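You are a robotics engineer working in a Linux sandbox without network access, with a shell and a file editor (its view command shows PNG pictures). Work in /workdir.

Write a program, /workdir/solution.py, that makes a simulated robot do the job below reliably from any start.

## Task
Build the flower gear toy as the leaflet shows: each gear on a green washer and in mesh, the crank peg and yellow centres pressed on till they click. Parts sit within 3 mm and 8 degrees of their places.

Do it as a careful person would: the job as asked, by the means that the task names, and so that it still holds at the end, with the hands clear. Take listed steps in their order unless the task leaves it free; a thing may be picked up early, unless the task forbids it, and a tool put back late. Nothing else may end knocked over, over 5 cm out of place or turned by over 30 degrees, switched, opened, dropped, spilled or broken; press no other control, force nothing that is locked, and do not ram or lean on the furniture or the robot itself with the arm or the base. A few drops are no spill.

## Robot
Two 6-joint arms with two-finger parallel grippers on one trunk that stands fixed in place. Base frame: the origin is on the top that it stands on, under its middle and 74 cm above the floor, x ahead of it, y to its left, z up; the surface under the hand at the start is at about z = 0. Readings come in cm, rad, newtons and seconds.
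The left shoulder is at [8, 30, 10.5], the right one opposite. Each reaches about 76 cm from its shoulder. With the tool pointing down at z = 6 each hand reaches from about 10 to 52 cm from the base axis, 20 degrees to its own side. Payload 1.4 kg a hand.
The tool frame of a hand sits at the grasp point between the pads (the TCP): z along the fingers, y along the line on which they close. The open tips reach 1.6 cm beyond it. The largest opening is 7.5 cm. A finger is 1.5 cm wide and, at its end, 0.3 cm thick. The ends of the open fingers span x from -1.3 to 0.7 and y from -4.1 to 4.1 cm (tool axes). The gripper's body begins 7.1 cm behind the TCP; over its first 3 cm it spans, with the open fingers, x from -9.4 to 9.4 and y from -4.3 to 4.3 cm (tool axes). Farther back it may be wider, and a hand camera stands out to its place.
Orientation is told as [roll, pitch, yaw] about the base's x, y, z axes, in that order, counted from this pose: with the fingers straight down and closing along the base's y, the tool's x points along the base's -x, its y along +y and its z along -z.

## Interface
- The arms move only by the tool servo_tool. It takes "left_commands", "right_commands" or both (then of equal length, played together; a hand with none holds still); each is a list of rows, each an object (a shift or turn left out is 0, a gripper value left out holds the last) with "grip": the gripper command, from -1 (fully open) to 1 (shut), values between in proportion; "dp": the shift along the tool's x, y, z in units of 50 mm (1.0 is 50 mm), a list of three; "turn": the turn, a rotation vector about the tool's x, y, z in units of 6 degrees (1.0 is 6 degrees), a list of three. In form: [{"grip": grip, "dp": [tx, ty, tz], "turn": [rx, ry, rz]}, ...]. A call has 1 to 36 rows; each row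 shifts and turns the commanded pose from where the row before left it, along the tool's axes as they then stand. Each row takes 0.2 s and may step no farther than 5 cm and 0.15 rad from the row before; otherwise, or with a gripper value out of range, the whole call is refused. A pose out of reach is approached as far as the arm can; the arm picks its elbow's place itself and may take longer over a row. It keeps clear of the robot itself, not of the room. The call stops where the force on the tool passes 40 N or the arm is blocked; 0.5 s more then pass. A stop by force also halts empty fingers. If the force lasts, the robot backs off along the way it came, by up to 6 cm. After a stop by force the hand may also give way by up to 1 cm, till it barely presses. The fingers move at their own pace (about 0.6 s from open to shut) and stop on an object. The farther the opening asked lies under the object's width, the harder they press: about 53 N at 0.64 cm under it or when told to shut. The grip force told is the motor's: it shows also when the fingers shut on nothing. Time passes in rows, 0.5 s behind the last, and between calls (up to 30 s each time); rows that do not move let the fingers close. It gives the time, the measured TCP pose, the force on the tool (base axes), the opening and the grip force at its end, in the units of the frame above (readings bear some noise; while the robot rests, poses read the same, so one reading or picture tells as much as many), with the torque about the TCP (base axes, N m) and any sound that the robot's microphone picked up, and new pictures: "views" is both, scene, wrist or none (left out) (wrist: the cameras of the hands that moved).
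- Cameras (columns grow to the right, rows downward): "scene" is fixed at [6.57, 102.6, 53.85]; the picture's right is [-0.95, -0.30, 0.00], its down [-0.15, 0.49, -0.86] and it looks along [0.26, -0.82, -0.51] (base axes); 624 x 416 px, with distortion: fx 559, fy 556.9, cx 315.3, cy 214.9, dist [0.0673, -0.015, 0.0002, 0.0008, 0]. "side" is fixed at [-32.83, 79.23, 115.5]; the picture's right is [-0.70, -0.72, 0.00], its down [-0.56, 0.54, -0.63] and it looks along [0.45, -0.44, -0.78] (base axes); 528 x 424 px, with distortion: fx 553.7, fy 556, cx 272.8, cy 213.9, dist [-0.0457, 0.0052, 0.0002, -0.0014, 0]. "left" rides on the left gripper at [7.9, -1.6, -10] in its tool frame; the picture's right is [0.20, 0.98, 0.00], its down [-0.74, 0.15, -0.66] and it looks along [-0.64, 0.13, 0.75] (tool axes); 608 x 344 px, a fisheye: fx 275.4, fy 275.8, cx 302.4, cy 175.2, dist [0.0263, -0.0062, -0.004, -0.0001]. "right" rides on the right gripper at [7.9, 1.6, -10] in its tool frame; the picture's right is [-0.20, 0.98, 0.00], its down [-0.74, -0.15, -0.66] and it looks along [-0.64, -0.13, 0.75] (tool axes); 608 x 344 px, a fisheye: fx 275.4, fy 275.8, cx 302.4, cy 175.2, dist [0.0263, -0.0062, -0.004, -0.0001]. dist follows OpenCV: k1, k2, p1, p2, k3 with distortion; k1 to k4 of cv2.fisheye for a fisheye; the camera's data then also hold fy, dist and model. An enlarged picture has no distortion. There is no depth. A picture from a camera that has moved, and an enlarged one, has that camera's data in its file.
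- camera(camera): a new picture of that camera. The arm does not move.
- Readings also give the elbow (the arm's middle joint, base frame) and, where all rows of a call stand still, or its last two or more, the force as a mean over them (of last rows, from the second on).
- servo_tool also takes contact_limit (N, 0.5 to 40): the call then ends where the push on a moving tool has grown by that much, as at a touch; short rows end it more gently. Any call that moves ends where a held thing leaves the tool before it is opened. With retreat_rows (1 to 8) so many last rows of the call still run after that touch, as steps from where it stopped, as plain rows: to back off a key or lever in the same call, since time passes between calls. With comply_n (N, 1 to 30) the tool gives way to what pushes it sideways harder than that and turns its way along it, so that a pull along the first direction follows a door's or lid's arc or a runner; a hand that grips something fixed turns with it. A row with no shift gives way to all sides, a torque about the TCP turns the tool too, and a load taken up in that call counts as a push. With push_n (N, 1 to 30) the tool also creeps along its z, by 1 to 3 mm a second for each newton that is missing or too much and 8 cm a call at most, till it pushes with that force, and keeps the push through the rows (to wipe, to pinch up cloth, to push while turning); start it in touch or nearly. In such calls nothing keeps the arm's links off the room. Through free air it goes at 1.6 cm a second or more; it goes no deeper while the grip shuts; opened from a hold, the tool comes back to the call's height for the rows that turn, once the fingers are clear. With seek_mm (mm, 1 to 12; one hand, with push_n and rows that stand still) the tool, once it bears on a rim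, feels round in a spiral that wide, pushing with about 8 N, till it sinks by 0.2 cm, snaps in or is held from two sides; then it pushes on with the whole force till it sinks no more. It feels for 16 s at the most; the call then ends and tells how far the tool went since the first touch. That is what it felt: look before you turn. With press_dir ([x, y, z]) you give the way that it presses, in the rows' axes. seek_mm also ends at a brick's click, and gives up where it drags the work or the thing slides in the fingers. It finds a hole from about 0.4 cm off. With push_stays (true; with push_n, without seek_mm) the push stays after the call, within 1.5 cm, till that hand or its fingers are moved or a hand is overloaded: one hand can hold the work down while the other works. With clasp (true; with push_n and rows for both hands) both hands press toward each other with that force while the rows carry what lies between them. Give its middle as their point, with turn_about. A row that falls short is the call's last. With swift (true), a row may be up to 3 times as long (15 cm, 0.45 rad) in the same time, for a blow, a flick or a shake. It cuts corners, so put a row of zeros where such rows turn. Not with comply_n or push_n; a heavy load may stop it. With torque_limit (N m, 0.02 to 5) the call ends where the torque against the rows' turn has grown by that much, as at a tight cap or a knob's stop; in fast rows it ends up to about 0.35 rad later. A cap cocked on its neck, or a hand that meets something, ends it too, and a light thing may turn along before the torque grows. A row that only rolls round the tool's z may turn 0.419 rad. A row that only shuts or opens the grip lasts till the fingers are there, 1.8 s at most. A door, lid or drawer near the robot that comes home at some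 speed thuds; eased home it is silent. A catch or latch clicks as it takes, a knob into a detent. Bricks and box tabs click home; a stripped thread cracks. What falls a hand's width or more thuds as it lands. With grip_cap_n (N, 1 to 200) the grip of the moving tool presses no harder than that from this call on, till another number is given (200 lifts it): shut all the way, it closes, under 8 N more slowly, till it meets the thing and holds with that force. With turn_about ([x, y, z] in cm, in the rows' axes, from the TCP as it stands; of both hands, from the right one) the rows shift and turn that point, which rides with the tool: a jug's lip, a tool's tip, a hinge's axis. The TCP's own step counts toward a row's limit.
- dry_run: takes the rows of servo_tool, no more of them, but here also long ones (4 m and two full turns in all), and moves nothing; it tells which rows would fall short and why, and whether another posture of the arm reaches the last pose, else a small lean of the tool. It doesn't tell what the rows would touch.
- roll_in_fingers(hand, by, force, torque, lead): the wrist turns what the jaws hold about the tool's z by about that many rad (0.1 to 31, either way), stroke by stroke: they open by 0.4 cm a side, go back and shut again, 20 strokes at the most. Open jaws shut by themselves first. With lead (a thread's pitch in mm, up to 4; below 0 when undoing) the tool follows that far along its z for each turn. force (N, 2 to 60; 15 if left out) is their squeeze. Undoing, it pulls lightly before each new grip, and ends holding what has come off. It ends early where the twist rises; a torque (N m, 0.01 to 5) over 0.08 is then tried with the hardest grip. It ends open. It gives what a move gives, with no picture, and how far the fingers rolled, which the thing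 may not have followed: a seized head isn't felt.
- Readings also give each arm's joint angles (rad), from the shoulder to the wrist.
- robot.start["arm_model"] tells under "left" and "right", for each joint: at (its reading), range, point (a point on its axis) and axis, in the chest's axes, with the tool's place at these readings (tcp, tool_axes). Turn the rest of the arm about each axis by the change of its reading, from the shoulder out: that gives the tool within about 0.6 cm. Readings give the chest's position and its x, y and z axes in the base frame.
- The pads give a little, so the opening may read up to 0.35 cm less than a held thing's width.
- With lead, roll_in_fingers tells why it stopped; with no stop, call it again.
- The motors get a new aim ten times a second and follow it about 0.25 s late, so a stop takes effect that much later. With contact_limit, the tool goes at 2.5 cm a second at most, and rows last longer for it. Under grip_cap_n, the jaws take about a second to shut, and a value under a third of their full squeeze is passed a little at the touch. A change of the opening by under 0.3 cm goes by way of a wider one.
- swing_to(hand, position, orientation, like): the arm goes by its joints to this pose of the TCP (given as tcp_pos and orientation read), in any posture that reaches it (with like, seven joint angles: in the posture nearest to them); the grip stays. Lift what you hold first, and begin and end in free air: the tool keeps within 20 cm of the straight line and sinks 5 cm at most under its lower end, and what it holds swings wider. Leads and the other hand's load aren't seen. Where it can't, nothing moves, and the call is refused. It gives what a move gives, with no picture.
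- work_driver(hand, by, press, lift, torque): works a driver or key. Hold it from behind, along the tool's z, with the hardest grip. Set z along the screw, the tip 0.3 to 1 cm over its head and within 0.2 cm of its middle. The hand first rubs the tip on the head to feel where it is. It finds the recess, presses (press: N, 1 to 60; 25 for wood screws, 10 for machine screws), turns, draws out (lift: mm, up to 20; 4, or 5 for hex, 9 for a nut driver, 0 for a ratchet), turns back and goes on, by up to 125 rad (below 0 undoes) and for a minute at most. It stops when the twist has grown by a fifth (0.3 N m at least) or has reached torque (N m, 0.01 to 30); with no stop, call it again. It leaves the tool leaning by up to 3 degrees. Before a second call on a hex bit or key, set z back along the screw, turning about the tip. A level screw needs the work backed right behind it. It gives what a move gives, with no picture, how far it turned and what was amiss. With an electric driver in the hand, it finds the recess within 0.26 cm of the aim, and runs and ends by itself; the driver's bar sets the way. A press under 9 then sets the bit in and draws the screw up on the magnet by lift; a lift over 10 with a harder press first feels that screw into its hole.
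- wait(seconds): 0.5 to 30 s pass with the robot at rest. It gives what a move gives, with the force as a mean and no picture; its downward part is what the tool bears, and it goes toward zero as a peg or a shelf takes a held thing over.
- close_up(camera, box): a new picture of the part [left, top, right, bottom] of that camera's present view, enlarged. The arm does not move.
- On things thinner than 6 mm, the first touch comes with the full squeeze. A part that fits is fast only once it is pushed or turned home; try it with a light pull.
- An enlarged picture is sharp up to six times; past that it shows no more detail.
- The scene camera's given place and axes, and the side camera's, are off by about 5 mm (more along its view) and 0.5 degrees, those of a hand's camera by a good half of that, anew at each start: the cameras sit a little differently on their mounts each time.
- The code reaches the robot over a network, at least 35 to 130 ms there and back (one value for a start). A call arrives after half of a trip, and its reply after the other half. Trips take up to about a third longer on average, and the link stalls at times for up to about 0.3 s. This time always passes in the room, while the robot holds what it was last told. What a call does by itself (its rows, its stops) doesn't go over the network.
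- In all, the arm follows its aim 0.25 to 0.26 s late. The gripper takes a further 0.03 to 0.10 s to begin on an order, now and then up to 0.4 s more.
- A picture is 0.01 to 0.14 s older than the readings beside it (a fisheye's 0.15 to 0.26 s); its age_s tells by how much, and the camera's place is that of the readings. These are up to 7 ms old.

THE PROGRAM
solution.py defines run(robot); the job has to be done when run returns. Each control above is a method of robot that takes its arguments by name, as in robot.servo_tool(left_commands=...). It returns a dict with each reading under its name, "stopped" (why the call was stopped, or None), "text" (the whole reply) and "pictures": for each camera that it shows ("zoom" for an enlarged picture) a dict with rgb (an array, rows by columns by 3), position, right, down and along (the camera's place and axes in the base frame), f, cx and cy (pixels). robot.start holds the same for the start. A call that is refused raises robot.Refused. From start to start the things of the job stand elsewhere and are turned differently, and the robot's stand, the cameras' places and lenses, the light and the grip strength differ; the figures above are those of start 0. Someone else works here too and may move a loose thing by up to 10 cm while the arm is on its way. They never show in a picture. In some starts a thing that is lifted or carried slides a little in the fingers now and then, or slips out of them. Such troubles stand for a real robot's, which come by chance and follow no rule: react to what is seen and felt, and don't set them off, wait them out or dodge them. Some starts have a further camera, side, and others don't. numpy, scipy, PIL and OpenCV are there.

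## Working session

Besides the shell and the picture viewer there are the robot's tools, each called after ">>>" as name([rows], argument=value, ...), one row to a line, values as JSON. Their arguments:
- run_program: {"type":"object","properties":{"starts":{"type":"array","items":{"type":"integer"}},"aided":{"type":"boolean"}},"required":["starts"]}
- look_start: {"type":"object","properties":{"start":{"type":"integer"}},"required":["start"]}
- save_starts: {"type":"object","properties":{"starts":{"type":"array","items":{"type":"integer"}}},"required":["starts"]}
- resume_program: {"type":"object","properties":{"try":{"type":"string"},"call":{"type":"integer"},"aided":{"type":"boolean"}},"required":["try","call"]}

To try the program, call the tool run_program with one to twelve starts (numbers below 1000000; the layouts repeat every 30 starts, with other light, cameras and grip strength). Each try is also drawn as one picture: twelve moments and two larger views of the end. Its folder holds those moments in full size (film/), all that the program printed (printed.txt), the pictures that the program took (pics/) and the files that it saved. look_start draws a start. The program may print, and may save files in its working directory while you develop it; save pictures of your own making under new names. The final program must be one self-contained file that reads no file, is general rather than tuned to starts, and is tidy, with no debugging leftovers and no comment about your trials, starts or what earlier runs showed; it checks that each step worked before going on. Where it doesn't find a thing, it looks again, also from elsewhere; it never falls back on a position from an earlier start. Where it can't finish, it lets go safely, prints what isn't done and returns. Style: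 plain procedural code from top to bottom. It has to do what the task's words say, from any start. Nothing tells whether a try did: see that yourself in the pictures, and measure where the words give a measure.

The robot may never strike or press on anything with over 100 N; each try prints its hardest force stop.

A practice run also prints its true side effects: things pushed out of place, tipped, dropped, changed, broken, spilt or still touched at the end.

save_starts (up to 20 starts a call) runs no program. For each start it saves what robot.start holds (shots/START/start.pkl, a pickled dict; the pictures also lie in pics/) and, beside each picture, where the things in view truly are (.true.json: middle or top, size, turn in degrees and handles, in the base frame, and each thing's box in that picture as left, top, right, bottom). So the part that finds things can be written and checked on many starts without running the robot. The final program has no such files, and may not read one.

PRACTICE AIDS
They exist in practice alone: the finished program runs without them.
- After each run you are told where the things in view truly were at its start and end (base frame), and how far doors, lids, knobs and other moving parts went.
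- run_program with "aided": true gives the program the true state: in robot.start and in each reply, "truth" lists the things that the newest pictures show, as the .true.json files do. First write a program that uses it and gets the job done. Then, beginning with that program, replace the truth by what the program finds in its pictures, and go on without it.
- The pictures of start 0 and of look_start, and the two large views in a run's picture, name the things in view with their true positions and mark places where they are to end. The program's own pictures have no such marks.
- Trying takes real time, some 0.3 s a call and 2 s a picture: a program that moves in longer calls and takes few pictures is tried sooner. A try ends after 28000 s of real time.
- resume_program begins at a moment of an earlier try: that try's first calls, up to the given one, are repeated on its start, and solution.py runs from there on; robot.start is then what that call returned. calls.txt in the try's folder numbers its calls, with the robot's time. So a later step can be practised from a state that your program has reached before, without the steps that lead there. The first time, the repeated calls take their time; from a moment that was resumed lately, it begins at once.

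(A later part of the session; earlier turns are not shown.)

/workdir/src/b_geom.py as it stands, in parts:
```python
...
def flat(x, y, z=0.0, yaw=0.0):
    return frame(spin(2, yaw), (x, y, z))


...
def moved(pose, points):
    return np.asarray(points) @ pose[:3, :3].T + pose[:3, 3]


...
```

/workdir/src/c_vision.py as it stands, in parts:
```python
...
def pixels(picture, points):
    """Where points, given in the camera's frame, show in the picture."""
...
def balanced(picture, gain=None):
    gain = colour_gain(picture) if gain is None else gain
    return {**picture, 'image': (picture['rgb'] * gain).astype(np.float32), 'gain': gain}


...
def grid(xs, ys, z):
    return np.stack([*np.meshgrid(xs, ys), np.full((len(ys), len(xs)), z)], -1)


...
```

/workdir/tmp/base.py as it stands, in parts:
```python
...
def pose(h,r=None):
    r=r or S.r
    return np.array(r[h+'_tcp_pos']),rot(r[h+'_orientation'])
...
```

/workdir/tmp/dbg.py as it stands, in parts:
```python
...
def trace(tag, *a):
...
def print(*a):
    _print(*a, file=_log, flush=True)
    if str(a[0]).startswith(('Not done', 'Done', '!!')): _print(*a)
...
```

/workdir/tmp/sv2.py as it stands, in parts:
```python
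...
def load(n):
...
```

View /workdir/tmp/a.png

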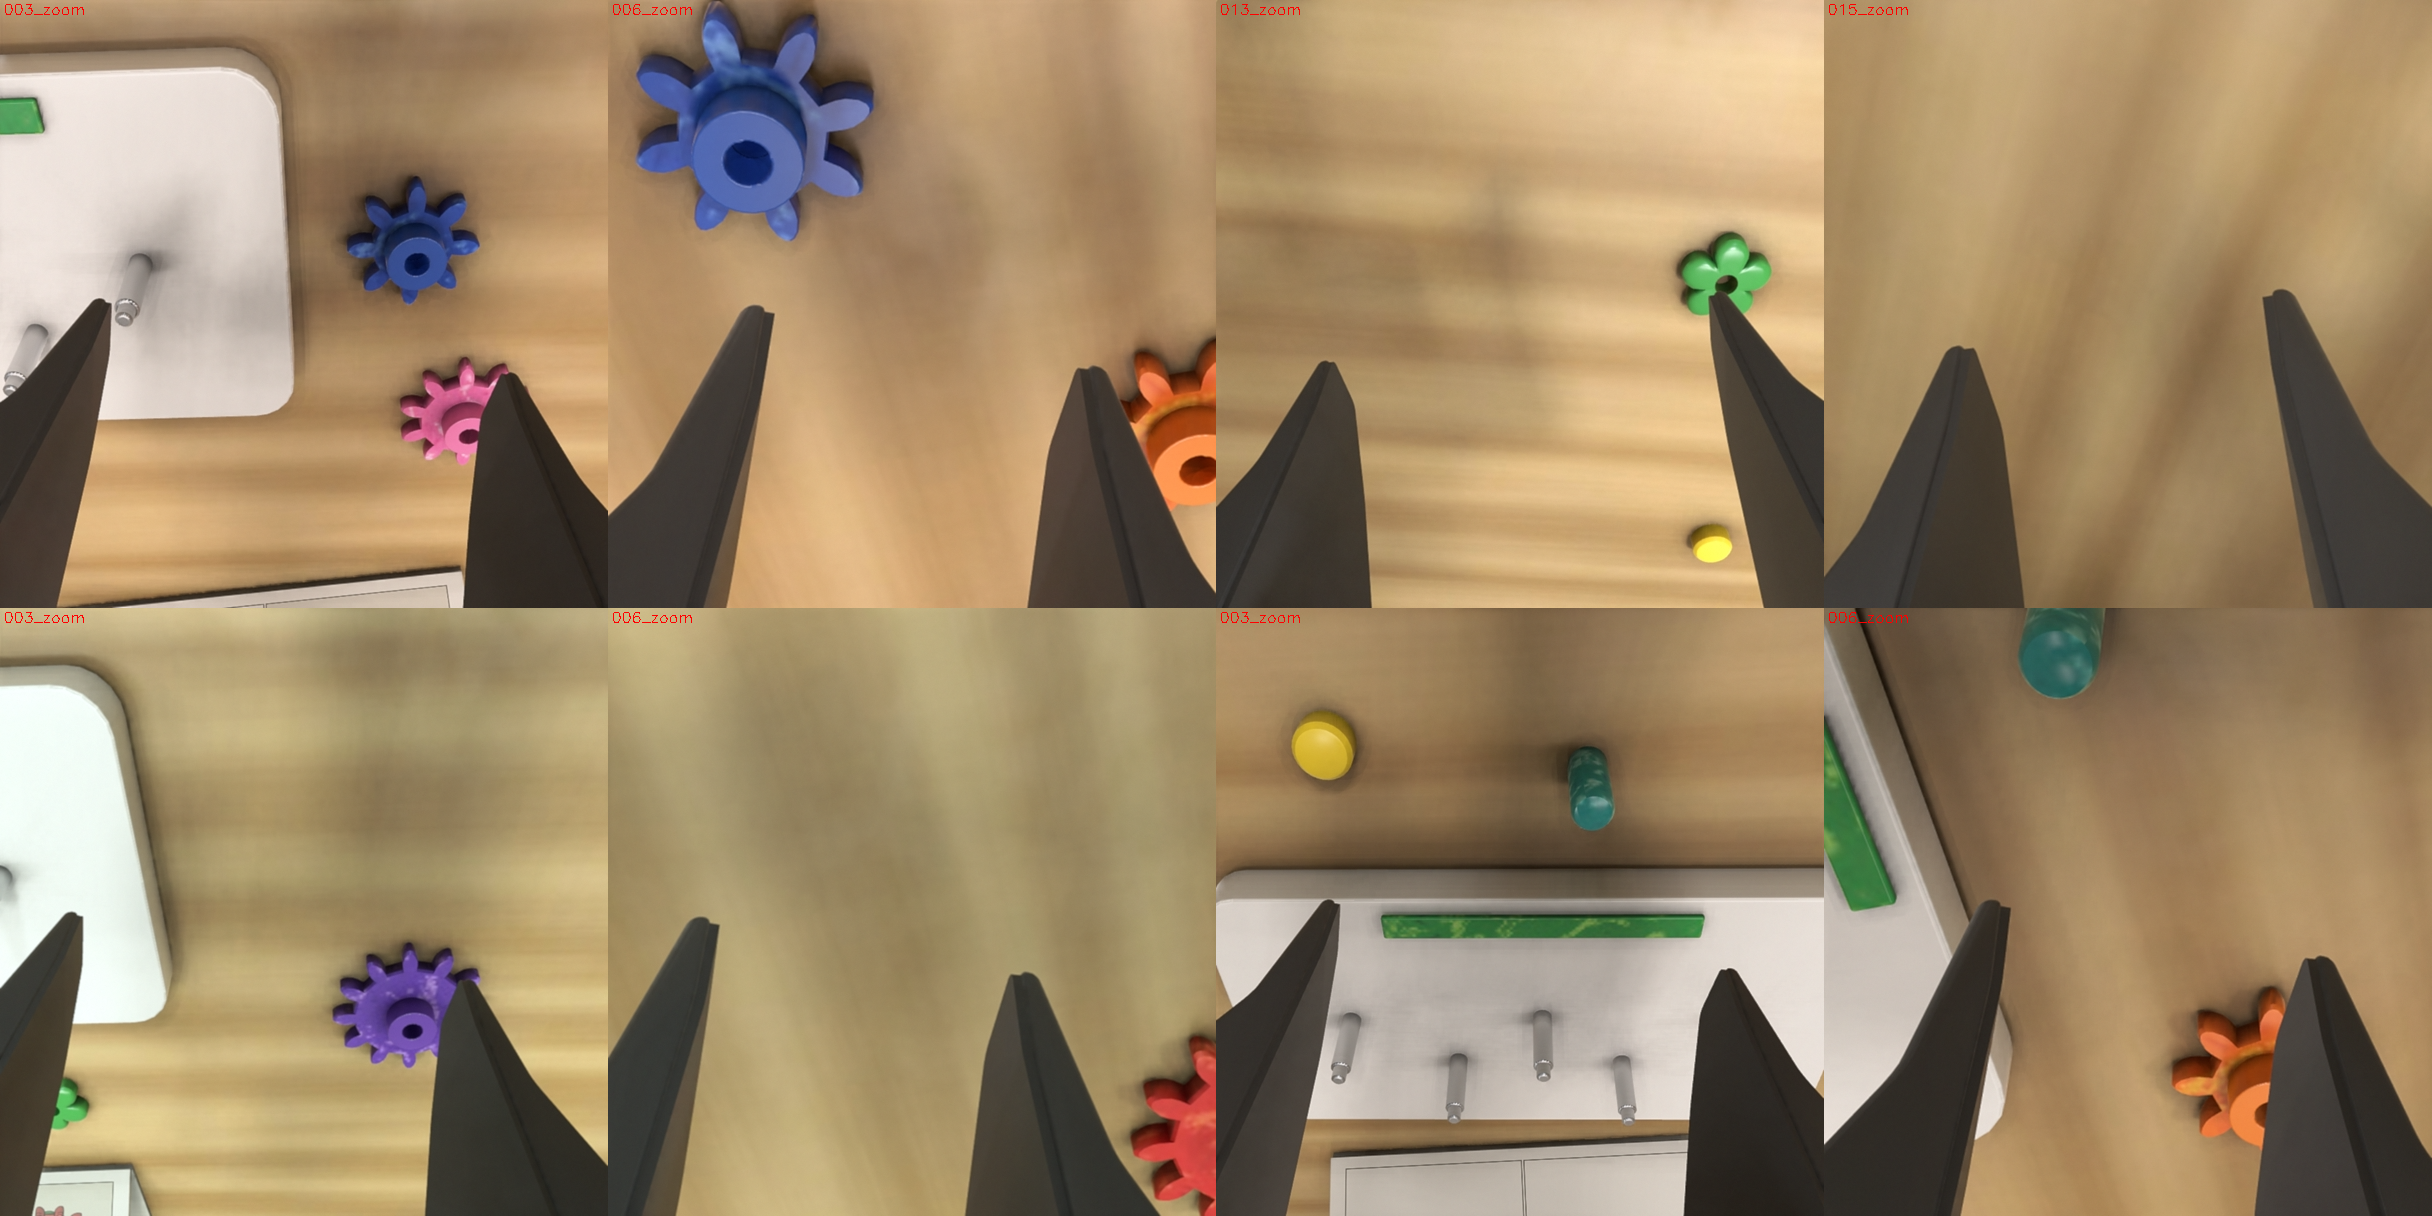

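```bash
cd /workdir && sed -i 's/ *{"[a-z]* joints allow[^]]*\]}//; s/"[a-z]* joints allow[^]]*\], //; s/, "[a-z]* joints allow[^]]*\]//' runs/022_*/log.txt && awk '/plan teal/{c++} c>=3' runs/022_start3/log.txt | head -130 | cut -c1-150
```

```text
   plan teal [14.59  3.25] left 0.1 lean 0 yaw 0 None
   go None 99 [3.83 1.  ] 1.0
      . 544s c317 l lag [ -1  22   2 -10  -2  -4] w 3.23 F [ 0. -0.  2.]
   located teal loose 0.72 [ 0.06 -0.06  0.  ]
  #99 sight teal len 3.9 share 0.43 noise 1.28 d [ 0.68 -0.94 -0.09] [-0.03 -0.01 -2.4 ]
      . 546s c318 l lag [ 8 20  6 -9  7  5] w 3.23 F [ 0. -0.  1.]
      . 547s c319 l lag [  7  29  12 -23   6   4] w 3.23 F [ 0. -1.  8.]
   touch 0.05 0.5 0.05
   astride [ 0.04 -0.07  0.04]
      . 549s c320 l lag [  7  13  13 -11   6   4] w 3.23 F [0. 1. 0.]
      . 551s c321 l lag [ 2  9  9 -5  3 -2] w 1.22 F [-0. -0.  1.]
      . 553s c322 l lag [ -1 -12 -14  12  -1   1] w 1.22 F [-0.  0. -2.]
   located teal held 0.48 [-0.06  0.12  0.  ]
  #100 sight teal len 1.5 share 0.15 noise 1.74 d [ 0.44  0.44 -0.44] [-0.51  0.41  0.26]
   held teal [-0.25  0.04  0.07] [-0.08  0.05 71.78]
   mount teal 0.1 10
   go 0 99 [3.58 0.8 ] 0.8
      . 556s c325 l lag [-8 10 -6  0  1 12] w 1.21 F [ 1. -1.  1.]
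      . 558s c326 l lag [-2 24 -8 -3 11 12] w 1.21 F [-1.  0.  1.]
   board 0.61 0.6 [0.25 0.   0.  ]
  #101 sight board len 91.9 share 0.79 noise 0.20 d [ 0.76  0.55 -0.13] [-0.   -0.06 -0.06]
   located teal held 0.52 [0.   0.06 0.  ]
  #102 sight teal len 1.3 share 0.13 noise 0.21 d [ 0.04 -0.47 -0.37] [-0.3  -0.77 -0.64]
   held teal [-0.24  0.02  0.07] [ 0.01  0.05 71.32]
   located red mounted 0.7 [0.12 0.06 0.  ]
  #103 sight red len 13.1 share 0.38 noise 0.82 d [ 0.31  0.24 -0.48] [-0.06 -0.28  0.04]
   mounted red [0.01 0.01 0.  ] [-0.01 -0.21  0.06]
   over True [-0.13  0.32 -0.03]
      . 561s c329 l lag [ 2 22 -4 -7  9  4] w 1.21 F [-1.  0.  1.]
   board 0.56 0.55 [ 0.25 -0.    0.  ]
  #104 sight board len 90.4 share 0.78 noise 0.20 d [ 0.09  0.16 -0.17] [-0.01  0.01 -0.04]
   located teal held 0.52 [0.   0.06 0.  ]
  #105 sight teal len 1.2 share 0.12 noise 0.32 d [ 0.13 -0.27 -0.36] [-0.92 -0.05  0.56]
   held teal [-0.23  0.02  0.07] [-0.07 -0.04 71.66]
   located red mounted 0.7 [0.12 0.06 0.  ]
  #106 sight red len 13.2 share 0.38 noise 0.83 d [ 0.28  0.27 -0.5 ] [-0.12 -0.3  -0.06]
   mounted red [0.01 0.02 0.  ] [-0.06 -0.24 -0.04]
   over True [-0.13  0.08  0.03]
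      . 564s c332 l lag [  4  18   8 -10  12   2] w 1.21 F [ 0. -0.  1.]
   aligned [ 0.01 -0.18  0.14]
      . 565s c333 l lag [ 5 15  8 -8  9  6] w 1.21 F [ 0. -1.  0.]
   aligned [ 0.06 -0.03 -0.01]
      . 567s c334 l lag [ 3 17  4 -8  5  6] w 1.21 F [ 0. -0.  0.]
   aligned [ 0.01  0.2  -0.02]
      . 568s c335 l lag [  4  18   8 -10  10   6] w 1.21 F [ 0. -0.  1.]
   aligned [-0.01 -0.07  0.11]
      . 570s c336 l lag [  0  22  36 -44   9   3] w 1.21 F [ 2. -1. 10.]
   sunk [0.02 0.09 0.58] pin 0.7
      . 572s c337 l lag [ 4 24  1 -7  6  6] w 1.21 F [ 0. -1.  1.]
   board 0.51 0.51 [0.25 0.   0.  ]
  #107 sight board len 89.9 share 0.77 noise 0.20 d [ 0.14 -0.05 -0.08] [ 0.1   0.1  -0.02]
   located teal held 0.51 [0.   0.06 0.  ]
  #108 sight teal len 1.5 share 0.15 noise 1.29 d [ 0.59  0.12 -0.5 ] [-0.55 -1.13 -0.5 ]
   held teal [-0.28  0.05  0.1 ] [ 0.02  0.14 71.42]
   located red mounted 0.7 [ 0.   -0.06  0.05]
  #109 sight red len 10.7 share 0.31 noise 1.22 d [ 0.15 -0.64 -0.29] [-1.73 -1.12  1.72]
   mounted red [ 0.   -0.05 -0.  ] [-1.17 -0.8   1.76]
   over True [-0.07  0.1   0.07]
      . 575s c340 l lag [ 1 20  0 -8  9  7] w 1.21 F [ 1. -0.  0.]
   aligned [-0.05  0.13 -0.05]
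      . 576s c341 l lag [  2  21   6 -11   9   8] w 1.21 F [0. 1. 2.]
   aligned [ 0.07 -0.05  0.12]
      . 578s c342 l lag [ 4 21  4 -9  9  8] w 1.20 F [ 0. -1.  1.]
   aligned [-0.02 -0.09  0.05]
      . 580s c343 l lag [ 0 17  6 -8 11  8] w 1.20 F [-0. -0.  2.]
   aligned [ 0.1   0.02 -0.05]
      . 581s c344 l lag [ -2  21  41 -45  11   9] w 1.20 F [ 3. -2. 11.]
   sunk [0.17 0.01 0.6 ] pin 0.7
      . 583s c345 l lag [  5  16  14 -13  11   4] w 1.20 F [-0. -0.  1.]
   board 0.57 0.57 [0. 0. 0.]
  #110 sight board len 87.3 share 0.75 noise 0.20 d [ 0.05  0.43 -0.21] [-0.04 -0.07  0.01]
   located teal held 0.51 [0.   0.06 0.  ]
  #111 sight teal len 1.6 share 0.16 noise 0.20 d [-0.12 -0.54 -0.27] [-1.   -0.89  1.27]
   held teal [-0.26  0.02  0.13] [ 0.14 -0.18 72.5 ]
   located red mounted 0.72 [0. 0. 0.]
  #112 sight red len 13.7 share 0.40 noise 0.84 d [-0.25  0.03 -0.57] [-0.09 -0.16  0.53]
   mounted red [-0.03 -0.   -0.  ] [-0.03 -0.14  0.54]
   over True [ 0.02 -0.26  0.13]
      . 586s c348 l lag [ 1 20  6 -7 10 11] w 1.20 F [-0. -1.  2.]
   aligned [0.08 0.01 0.02]
      . 588s c349 l lag [ 3 18 -2 -2 10 10] w 1.20 F [ 1. -2.  3.]
   aligned [-0.12  0.02 -0.23]
      . 589s c350 l lag [ 2 21  3 -6  8 12] w 1.20 F [-0.  0.  0.]
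   aligned [0.05 0.03 0.01]
      . 591s c351 l lag [  1  28  32 -37  10   7] w 1.20 F [ 2. -2.  9.]
   sunk [ 0.24 -0.1   0.62] pin 0.7
      . 593s c352 l lag [ 2 14  6 -9 11  8] w 1.20 F [-1. -0.  1.]
   board 0.58 0.57 [ 0.25 -0.    0.  ]
  #113 sight board len 92.5 share 0.80 noise 0.20 d [ 0.26  0.23 -0.07] [-0.03 -0.01  0.05]
   located teal held 0.5 [0.   0.06 0.  ]
  #114 sight teal len 1.2 share 0.13 noise 0.20 d [ 0.04 -0.11 -0.24] [-0.89 -0.94  1.14]
   held teal [-0.27  0.01  0.14] [ 0.27 -0.34 73.36]
   located red mounted 0.71 [0.   0.   0.05]
  #115 sight red len 14.6 share 0.42 noise 0.73 d [-0.23  0.07 -0.36] [ 0.01 -0.25  1.89]
   mounted red [-0.03  0.   -0.  ] [ 0.02 -0.22  1.89]
   over True [-0.07 -0.05 -0.12]
      . 596s c355 l lag [ -1  13  12 -11   6  12] w 1.20 F [-1.  0.  1.]
   aligned [ 0.19  0.1  -0.01]
      . 597s c356 l lag [  1   9  17 -11   5  11] w 1.20 F [-0.  0.  1.]
   aligned [ 0.12 -0.1  -0.01]
      . 599s c357 l lag [ 2  5 13 -6  9 10] w 1.20 F [ 1. -1.  4.]
   aligned [-0.09 -0.14 -0.25]
      . 601s c358 l lag [ 1  4 11 -8  5  7] w 1.19 F [ 1. -1.  2.]
   aligned [-0.07  0.14 -0.22]
      . 602s c359 l lag [  0  14  46 -46   6   6] w 1.20 F [ 3. -3. 11.]
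   sunk [-0.19  0.16  0.6 ] pin 0.7
      . 604s c360 l lag [ 6 14  6 -1  6  3] w 1.19 F [0. 0. 1.]
   board 0.53 0.52 [ 0.25 -0.25  0.  ]
  #116 sight board len 89.9 share 0.77 noise 0.20 d [ 0.05 -0.31  0.08] [-0.03 -0.02 -0.07]
   located teal held 0.52 [0.   0.12 0.  ]
  #117 sight teal len 1.3 share 0.13 noise 0.25 d [ 0.09 -0.11 -0.27] [-0.94 -0.89  0.28]
   held teal [-0.29  0.01  0.17] [ 0.37 -0.44 73.6 ]
   located red mounted 0.71 [0.   0.06 0.05]
  #118 sight red len 14.6 share 0.42 noise 0.73 d [-0.35  0.14 -0.46] [-0.04 -0.23  1.37]
   mounted red [-0.04  0.01 -0.  ] [-0.02 -0.2   1.37]
   over True [-0.02 -0.2  -0.02]
      . 607s c363 l lag [ 6 15 10 -7  4  3] w 1.19 F [0. 1. 1.]
   aligned [-0.04 -0.1   0.14]
      . 609s c364 l lag [ 6 13  2 -4  9  7] w 1.19 F [ 1. -1.  0.]
   aligned [-0.18  0.01 -0.12]
      . 610s c365 l lag [ 2 19  5 -7  8  8] w 1.19 F [ 0. -1.  1.]
   aligned [0.09 0.14 0.15]
      . 612s c366 l lag [  4  11  12 -11   9   6] w 1.19 F [-0. -0.  1.]
   aligned [ 0.04 -0.06  0.04]
      . 614s c367 l lag [  3  18  42 -47   9   5] w 1.19 F [ 3. -2. 10.]
   sunk [0.11 0.08 0.65] pin 0.7
      . 616s c368 l lag [ 4 13  5 -7  6  7] w 1.19 F [ 1. -1.  1.]
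   board 0.57 0.57 [0.25 0.   0.  ]
  #119 sight board len 91.7 share 0.79 noise 0.20 d [0.05 0.23 0.01] [-0.02 -0.05  0.06]
   located teal held 0.52 [0.   0.06 0.  ]
```

```bash
cd /workdir && python3 tmp/tr.py 022_start3 73 99 100 102 103 108
```

```text
(no output)
```

View /workdir/tmp/a.png

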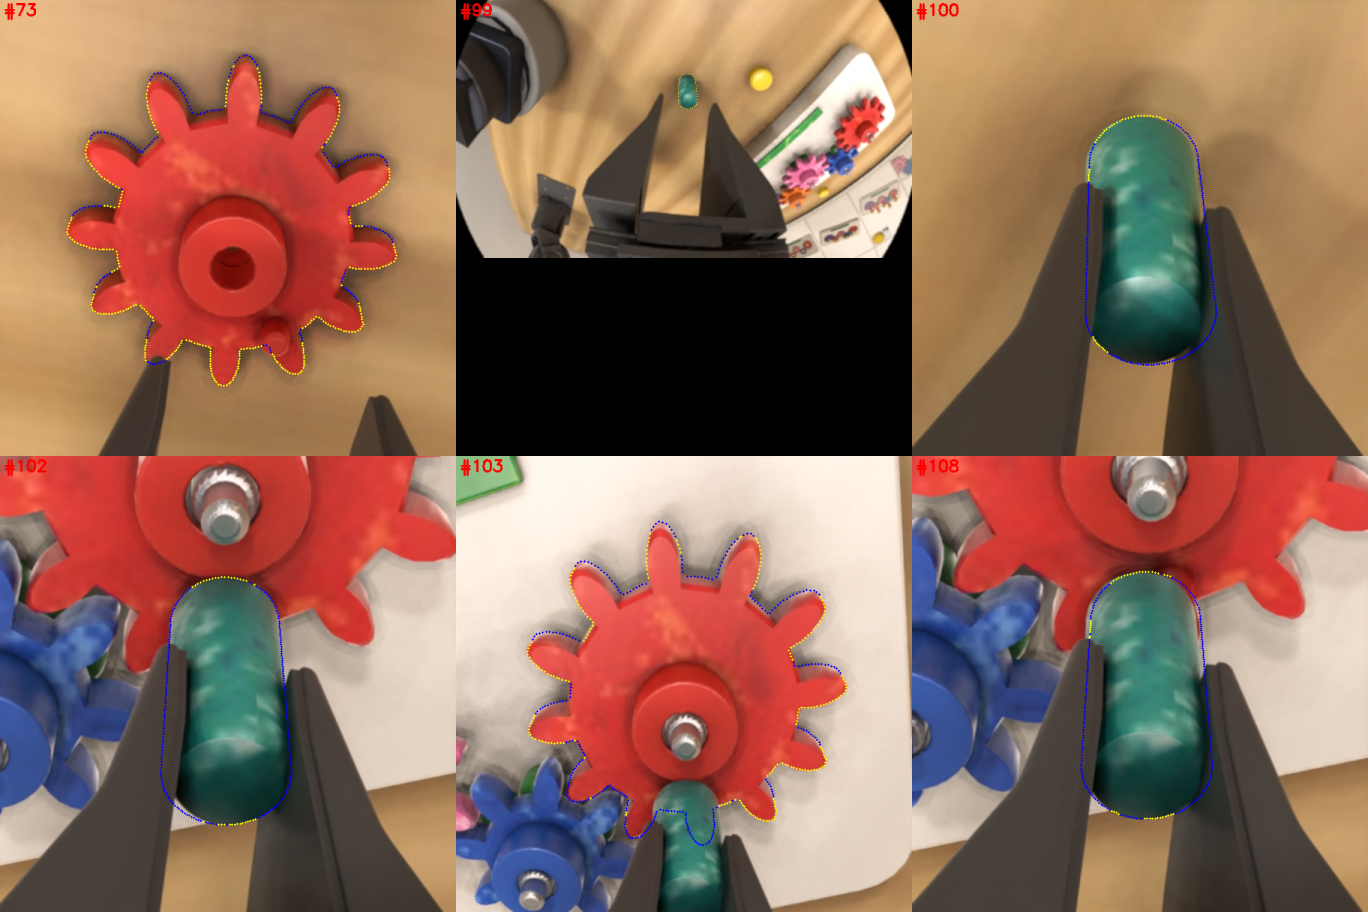

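```bash
cd /workdir && grep -h "stud" runs/022_start*/log.txt; python3 - <<'E'
import json,glob
for f in sorted(glob.glob('shots/*/pics/*scene*.true.json'))[:3]:
    T=json.load(open(f))
    T=T if isinstance(T,list) else T.get('things',T)
    for t in T:
        if 'peg' in t['name']: print(t)
E
cat > tmp/t.py <<'E'
from tr import *
ims=[]
for s in (3,9,0):
    T=pickle.load(open(f'/workdir/runs/022_start{s}/trace.pkl','rb'))
    for t in T:
        if t[-1]=='stud' if isinstance(t[-1],str) else False:
            pic=balanced(t[2],t[2]['gain']);pose=t[3];k=np.argmax(t[5]+np.roll(t[5],1))
            p=pose@flat(0,0,0,k*np.pi/6)
            row=[]
            for z in (0.8,1.5):
                xs=np.arange(0.6,3.6,0.006);ys=np.arange(-1.2,1.2,0.006)
                g=grid(xs,ys,z);sp=pixels(pic,moved(p,g)).astype(np.float32)
                im=cv2.remap(pic['rgb'],sp,None,cv2.INTER_CUBIC)[:,:,::-1].copy()
                im=np.clip((im.astype(float)-40)*1.4,0,255).astype(np.uint8)
                cv2.circle(im,(int((1.9-0.6)/.006),200),int(.25/.006),(255,255,0),1)
                row.append(im)
            ims.append(np.vstack(row))
cv2.imwrite('/workdir/tmp/a.png',np.hstack(ims))
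E
cd tmp && python3 t.py
```

```text
  #66 stud [3.54 2.06 1.86 0.93 0.54 0.6  1.13 0.67 0.62 0.4  1.07 3.01] yaw - true -1
  #73 stud [3.29 3.18 0.99 1.01 0.54 0.62 0.89 0.89 0.73 1.12 1.21 1.93] yaw - true -30
  #59 stud [1.07 1.13 1.12 2.19 2.81 0.4  0.5  0.41 0.48 0.73 0.96 1.04] yaw - true 1
```

View /workdir/tmp/a.png

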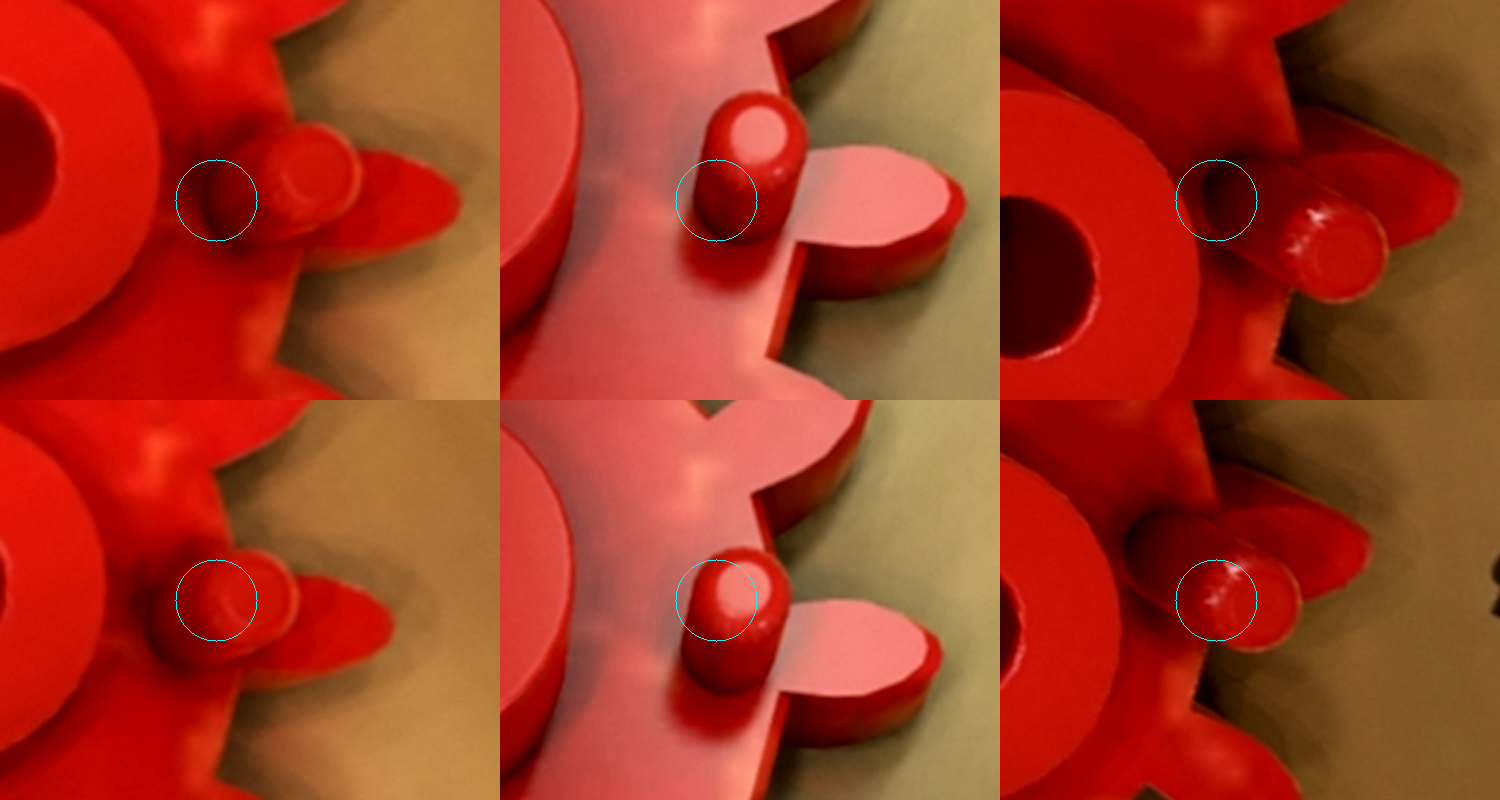

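```bash
cd /workdir && grep -rh -o '{"name": "crank peg[^}]*}' shots/*/pics/*.true.json | head -3; ls shots | head -3; ls shots/0/pics; python3 - <<'E'
import json,glob
for f in sorted(glob.glob('/workdir/shots/*/pics/*.true.json'))[:40]:
    T=json.load(open(f))
    s=json.dumps(T)
    i=s.find('crank')
    if i>0: print(s[i-10:i+200]);break
E
awk '/plan green \[ 20.37/{c=1} /placed green 238/{c=0} c' runs/022_start3/log.txt | head -75 | cut -c1-130
```

```text
{"name": "crank peg", "centre": [16.1, 3.5, 1.7], "size": [1.4, 1.4, 3.4], "yaw": -6.0, "tilt": 0, "foot_top_z": [0.0, 3.4]}
{"name": "crank peg", "centre": [16.1, 3.5, 1.7], "size": [1.4, 1.4, 3.4], "yaw": -6.0, "tilt": 0, "foot_top_z": [0.0, 3.4]}
{"name": "crank peg", "centre": [16.1, 3.5, 1.7], "size": [1.4, 1.4, 3.4], "yaw": -6.0, "tilt": 0, "foot_top_z": [0.0, 3.4], "box": [338, 217, 347, 238]}
0
1
10
000_left.json
000_left.png
000_left.true.json
000_right.json
000_right.png
000_right.true.json
000_scene.json
000_scene.png
000_scene.true.json
000_side.json
000_side.png
000_side.true.json
   plan green [ 20.37 -14.89] right 1.5 lean 0 yaw 17 None
   go 0 99 [ 1.34 10.11] 1.34
      . 143s c74 l lag [ 5  3 -5  1 -4  3] w 4.33 F [1. 1. 0.]
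   go 0 99 [10.73  5.5 ] 5.5
      . 147s c76 r lag [ 4  3 -1 -1 -5  2] w 5.00 F [1. 1. 1.]
   board 0.46 0.37 [-0.5   0.25  0.  ]
  #25 sight board len 45.9 share 0.39 noise 0.20 d [-1.09  0.62  2.04] [0.3  0.15 0.  ]
   plan green [ 20.15 -14.88] right 1.1 lean 0 yaw 16 None
   go None 99 [5.44 1.  ] 1.0
      . 150s c78 r lag [ 6 13  4 -3 -7  1] w 5.00 F [ 0. -1.  1.]
   located green loose 0.8 [-0.06  0.06 -0.06]
  #26 sight green len 9.6 share 0.77 noise 0.35 d [-0.34  1.08 -0.97] [-0.08  0.03 -2.19]
      . 152s c79 r lag [ 6 10  5 -5 10  1] w 5.00 F [-0. -1.  1.]
      . 153s c80 r lag [  4  25  23 -39   8   0] w 5.00 F [ 1. -0. 10.]
   touch 0.17 0.5 0.07
   astride [-0.02 -0.03  0.12]
      . 156s c81 r lag [  5  27  22 -37   5   1] w 3.14 F [ 1.  1. 10.]
      . 158s c82 r lag [  2  -2 -13   8  -1  -3] w 3.16 F [ 1.  1. -1.]
   located green held 0.51 [ 0.12 -0.18  0.  ]
  #27 sight green len 2.1 share 0.17 noise 0.37 d [ 1.09 -0.61 -1.55] [-1.63  0.63  0.69]
   held green [-0.04  0.    0.  ] [ -0.     0.   -54.42]
   mount green 1.1 0
   go 0 99 [3.52 0.8 ] 0.8
      . 161s c85 r lag [ 4 16 -7 -2 -2 -6] w 3.16 F [1. 1. 0.]
      . 163s c86 r lag [ 3 -4 -7  0  7  8] w 3.16 F [2. 3. 1.]
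   board 0.62 0.57 [-0.5  -0.25  0.  ]
  #28 sight board len 84.7 share 0.72 noise 0.20 d [-2.74 -1.66  2.52] [ 0.16  0.7  -0.16]
   located green held 0.46 [ 0.12 -0.24 -0.05]
  #29 sight green len 2.4 share 0.18 noise 1.15 d [ 1.4  -0.51 -1.19] [-0.09 -1.16  0.65]
   held green [-0.04  0.    0.  ] [ -0.     0.   -54.42]
   over False [ 0.06 -0.23 -0.22]
      . 165s c88 r lag [ -1  17 -22  15   1  -1] w 3.16 F [-2. -2. -2.]
   go 0 99 [1.55 2.35] 1.55
      . 168s c90 r lag [ 3 21  5 -9  2  6] w 3.16 F [-0. -0.  1.]
   located green held 0.57 [ 0.12 -0.18  0.  ]
  #30 sight green len 2.9 share 0.22 noise 0.36 d [ 1.49 -0.35 -2.26] [-2.2  -0.05  0.27]
   held green [-0.11 -0.11 -0.03] [ -0.74   0.96 -54.09]
      . 170s c92 r lag [ 1 16 -3  1 14 11] w 3.16 F [0. 0. 1.]
      . 171s c93 r lag [ -4  27  12 -27  15  12] w 3.16 F [ 1. -0.  8.]
   touch 0.17 0.5 0.09
      . 173s c94 r lag [ 3 14  2 -6  9  8] w 3.16 F [1. 0. 3.]
      . 174s c95 r lag [-3 15  3 -7 -7 13] w 5.05 F [1. 2. 3.]
      . 175s c96 r lag [  1 -20  -5   8  -3   0] w 5.05 F [-0.  1. -1.]
   plan green [17.88 -2.98] right 1.5 lean 0 yaw 0 None
   go None 99 [1.44 3.9 ] 1.44
      . 178s c98 r lag [ -6 -12  -7   8 -10   0] w 5.05 F [-0. -0. -1.]
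   board 0.54 0.51 [-0.25  0.    0.  ]
  #31 sight board len 85.3 share 0.73 noise 0.20 d [-2.07 -0.8   2.44] [0.05 0.44 0.12]
   plan green [18.1  -3.06] right 1.1 lean 0 yaw -3 None
   go None 99 [3.8 1. ] 1.0
      . 180s c100 r lag [-6  8  4 -1 -2 -5] w 5.05 F [-0.  1.  1.]
   located green loose 0.84 [-0.    0.18  0.05]
  #32 sight green len 11.5 share 0.91 noise 0.29 d [ 0.39  1.64 -0.87] [-0.17  0.06  3.06]
      . 182s c101 r lag [ 6 15 -2 -4  8  7] w 5.05 F [-0. -2.  0.]
      . 184s c102 r lag [  7  23  17 -30   8   6] w 5.01 F [1. 0. 7.]
   touch 0.2 0.5 0.06
   astride [ 0.07 -0.07  0.14]
      . 186s c103 r lag [  5  22  18 -29   3   6] w 3.16 F [1. 0. 6.]
      . 188s c104 r lag [  0 -12 -17  16  -1  -2] w 3.14 F [ 0. -0. -2.]
   located green held 0.55 [ 0.12 -0.12 -0.06]
  #33 sight green len 2.0 share 0.15 noise 0.25 d [ 0.95 -0.65 -0.87] [-1.11  0.32 -0.18]
   held green [-0.1  0.   0. ] [ -0.     0.   -54.03]
   mount green 1.1 0
   go 0 99 [2.42 0.8 ] 0.8
      . 191s c107 r lag [  6   6  12 -14   0  -9] w 3.14 F [-2. -1. -1.]
      . 193s c108 r lag [ 8 -7 -8 -2  9  2] w 3.14 F [3. 4. 1.]
   board 0.62 0.6 [-0.25  0.    0.  ]
  #34 sight board len 84.9 share 0.73 noise 0.20 d [-1.61  0.16  0.56] [0.07 0.34 0.04]
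   located green held 0.48 [ 0.18 -0.18 -0.11]
  #35 sight green len 1.8 share 0.14 noise 0.24 d [ 1.02 -0.3  -0.94] [0.66 0.35 0.35]
   held green [-0.1  0.   0. ] [ -0.     0.   -54.03]
   over False [ 0.05 -0.34 -0.11]
      . 194s c110 r lag [  2  21 -13  11  -1  -2] w 3.14 F [-2. -3. -1.]
   go 0 99 [1.97 2.38] 1.97
      . 197s c112 r lag [ 1  8 -4  6 -1  6] w 3.14 F [-0. -1.  1.]
```

```bash
cd /workdir && grep -A1 "located green held" runs/022_start3/log.txt | grep sight | cut -c1-100; python3 tmp/tr.py 022_start3 27 29 30 13 15 33
```

```text
  #13 sight green len 3.9 share 0.30 noise 0.54 d [ 0.76  0.94 -1.56] [ 0.72  0.94 -0.02]
  #15 sight green len 5.1 share 0.40 noise 1.21 d [ 0.98 -0.75 -1.84] [ 0.23  0.55 -0.07]
  #20 sight green len 3.5 share 0.27 noise 0.62 d [ 0.7   0.94 -1.23] [ 0.92  0.93 -0.05]
  #22 sight green len 4.7 share 0.37 noise 1.01 d [ 0.85 -0.59 -1.44] [0.2  0.28 0.16]
  #27 sight green len 2.1 share 0.17 noise 0.37 d [ 1.09 -0.61 -1.55] [-1.63  0.63  0.69]
  #29 sight green len 2.4 share 0.18 noise 1.15 d [ 1.4  -0.51 -1.19] [-0.09 -1.16  0.65]
  #30 sight green len 2.9 share 0.22 noise 0.36 d [ 1.49 -0.35 -2.26] [-2.2  -0.05  0.27]
  #33 sight green len 2.0 share 0.15 noise 0.25 d [ 0.95 -0.65 -0.87] [-1.11  0.32 -0.18]
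  #35 sight green len 1.8 share 0.14 noise 0.24 d [ 1.02 -0.3  -0.94] [0.66 0.35 0.35]
  #36 sight green len 2.4 share 0.18 noise 0.29 d [ 1.09 -0.35 -1.49] [-1.02  0.75  0.22]
  #39 sight green len 2.1 share 0.16 noise 0.21 d [ 1.1  -0.54 -0.87] [-0.36 -0.39  0.31]
  #41 sight green len 3.1 share 0.24 noise 0.27 d [ 1.01 -0.51 -0.64] [ 0.27 -0.26  0.56]
  #46 sight green len 3.0 share 0.23 noise 0.35 d [ 1.14  1.25 -1.75] [-0.43  2.15  0.42]
  #48 sight green len 3.3 share 0.26 noise 0.21 d [ 1.26  0.33 -1.21] [ 0.69 -0.67  0.55]
  #54 sight green len 2.8 share 0.22 noise 0.29 d [-0.12  0.59 -0.76] [-1.53  0.64 -0.69]
  #56 sight green len 3.3 share 0.26 noise 0.33 d [ 0.57  0.2  -1.08] [-0.48  1.26  0.16]
```

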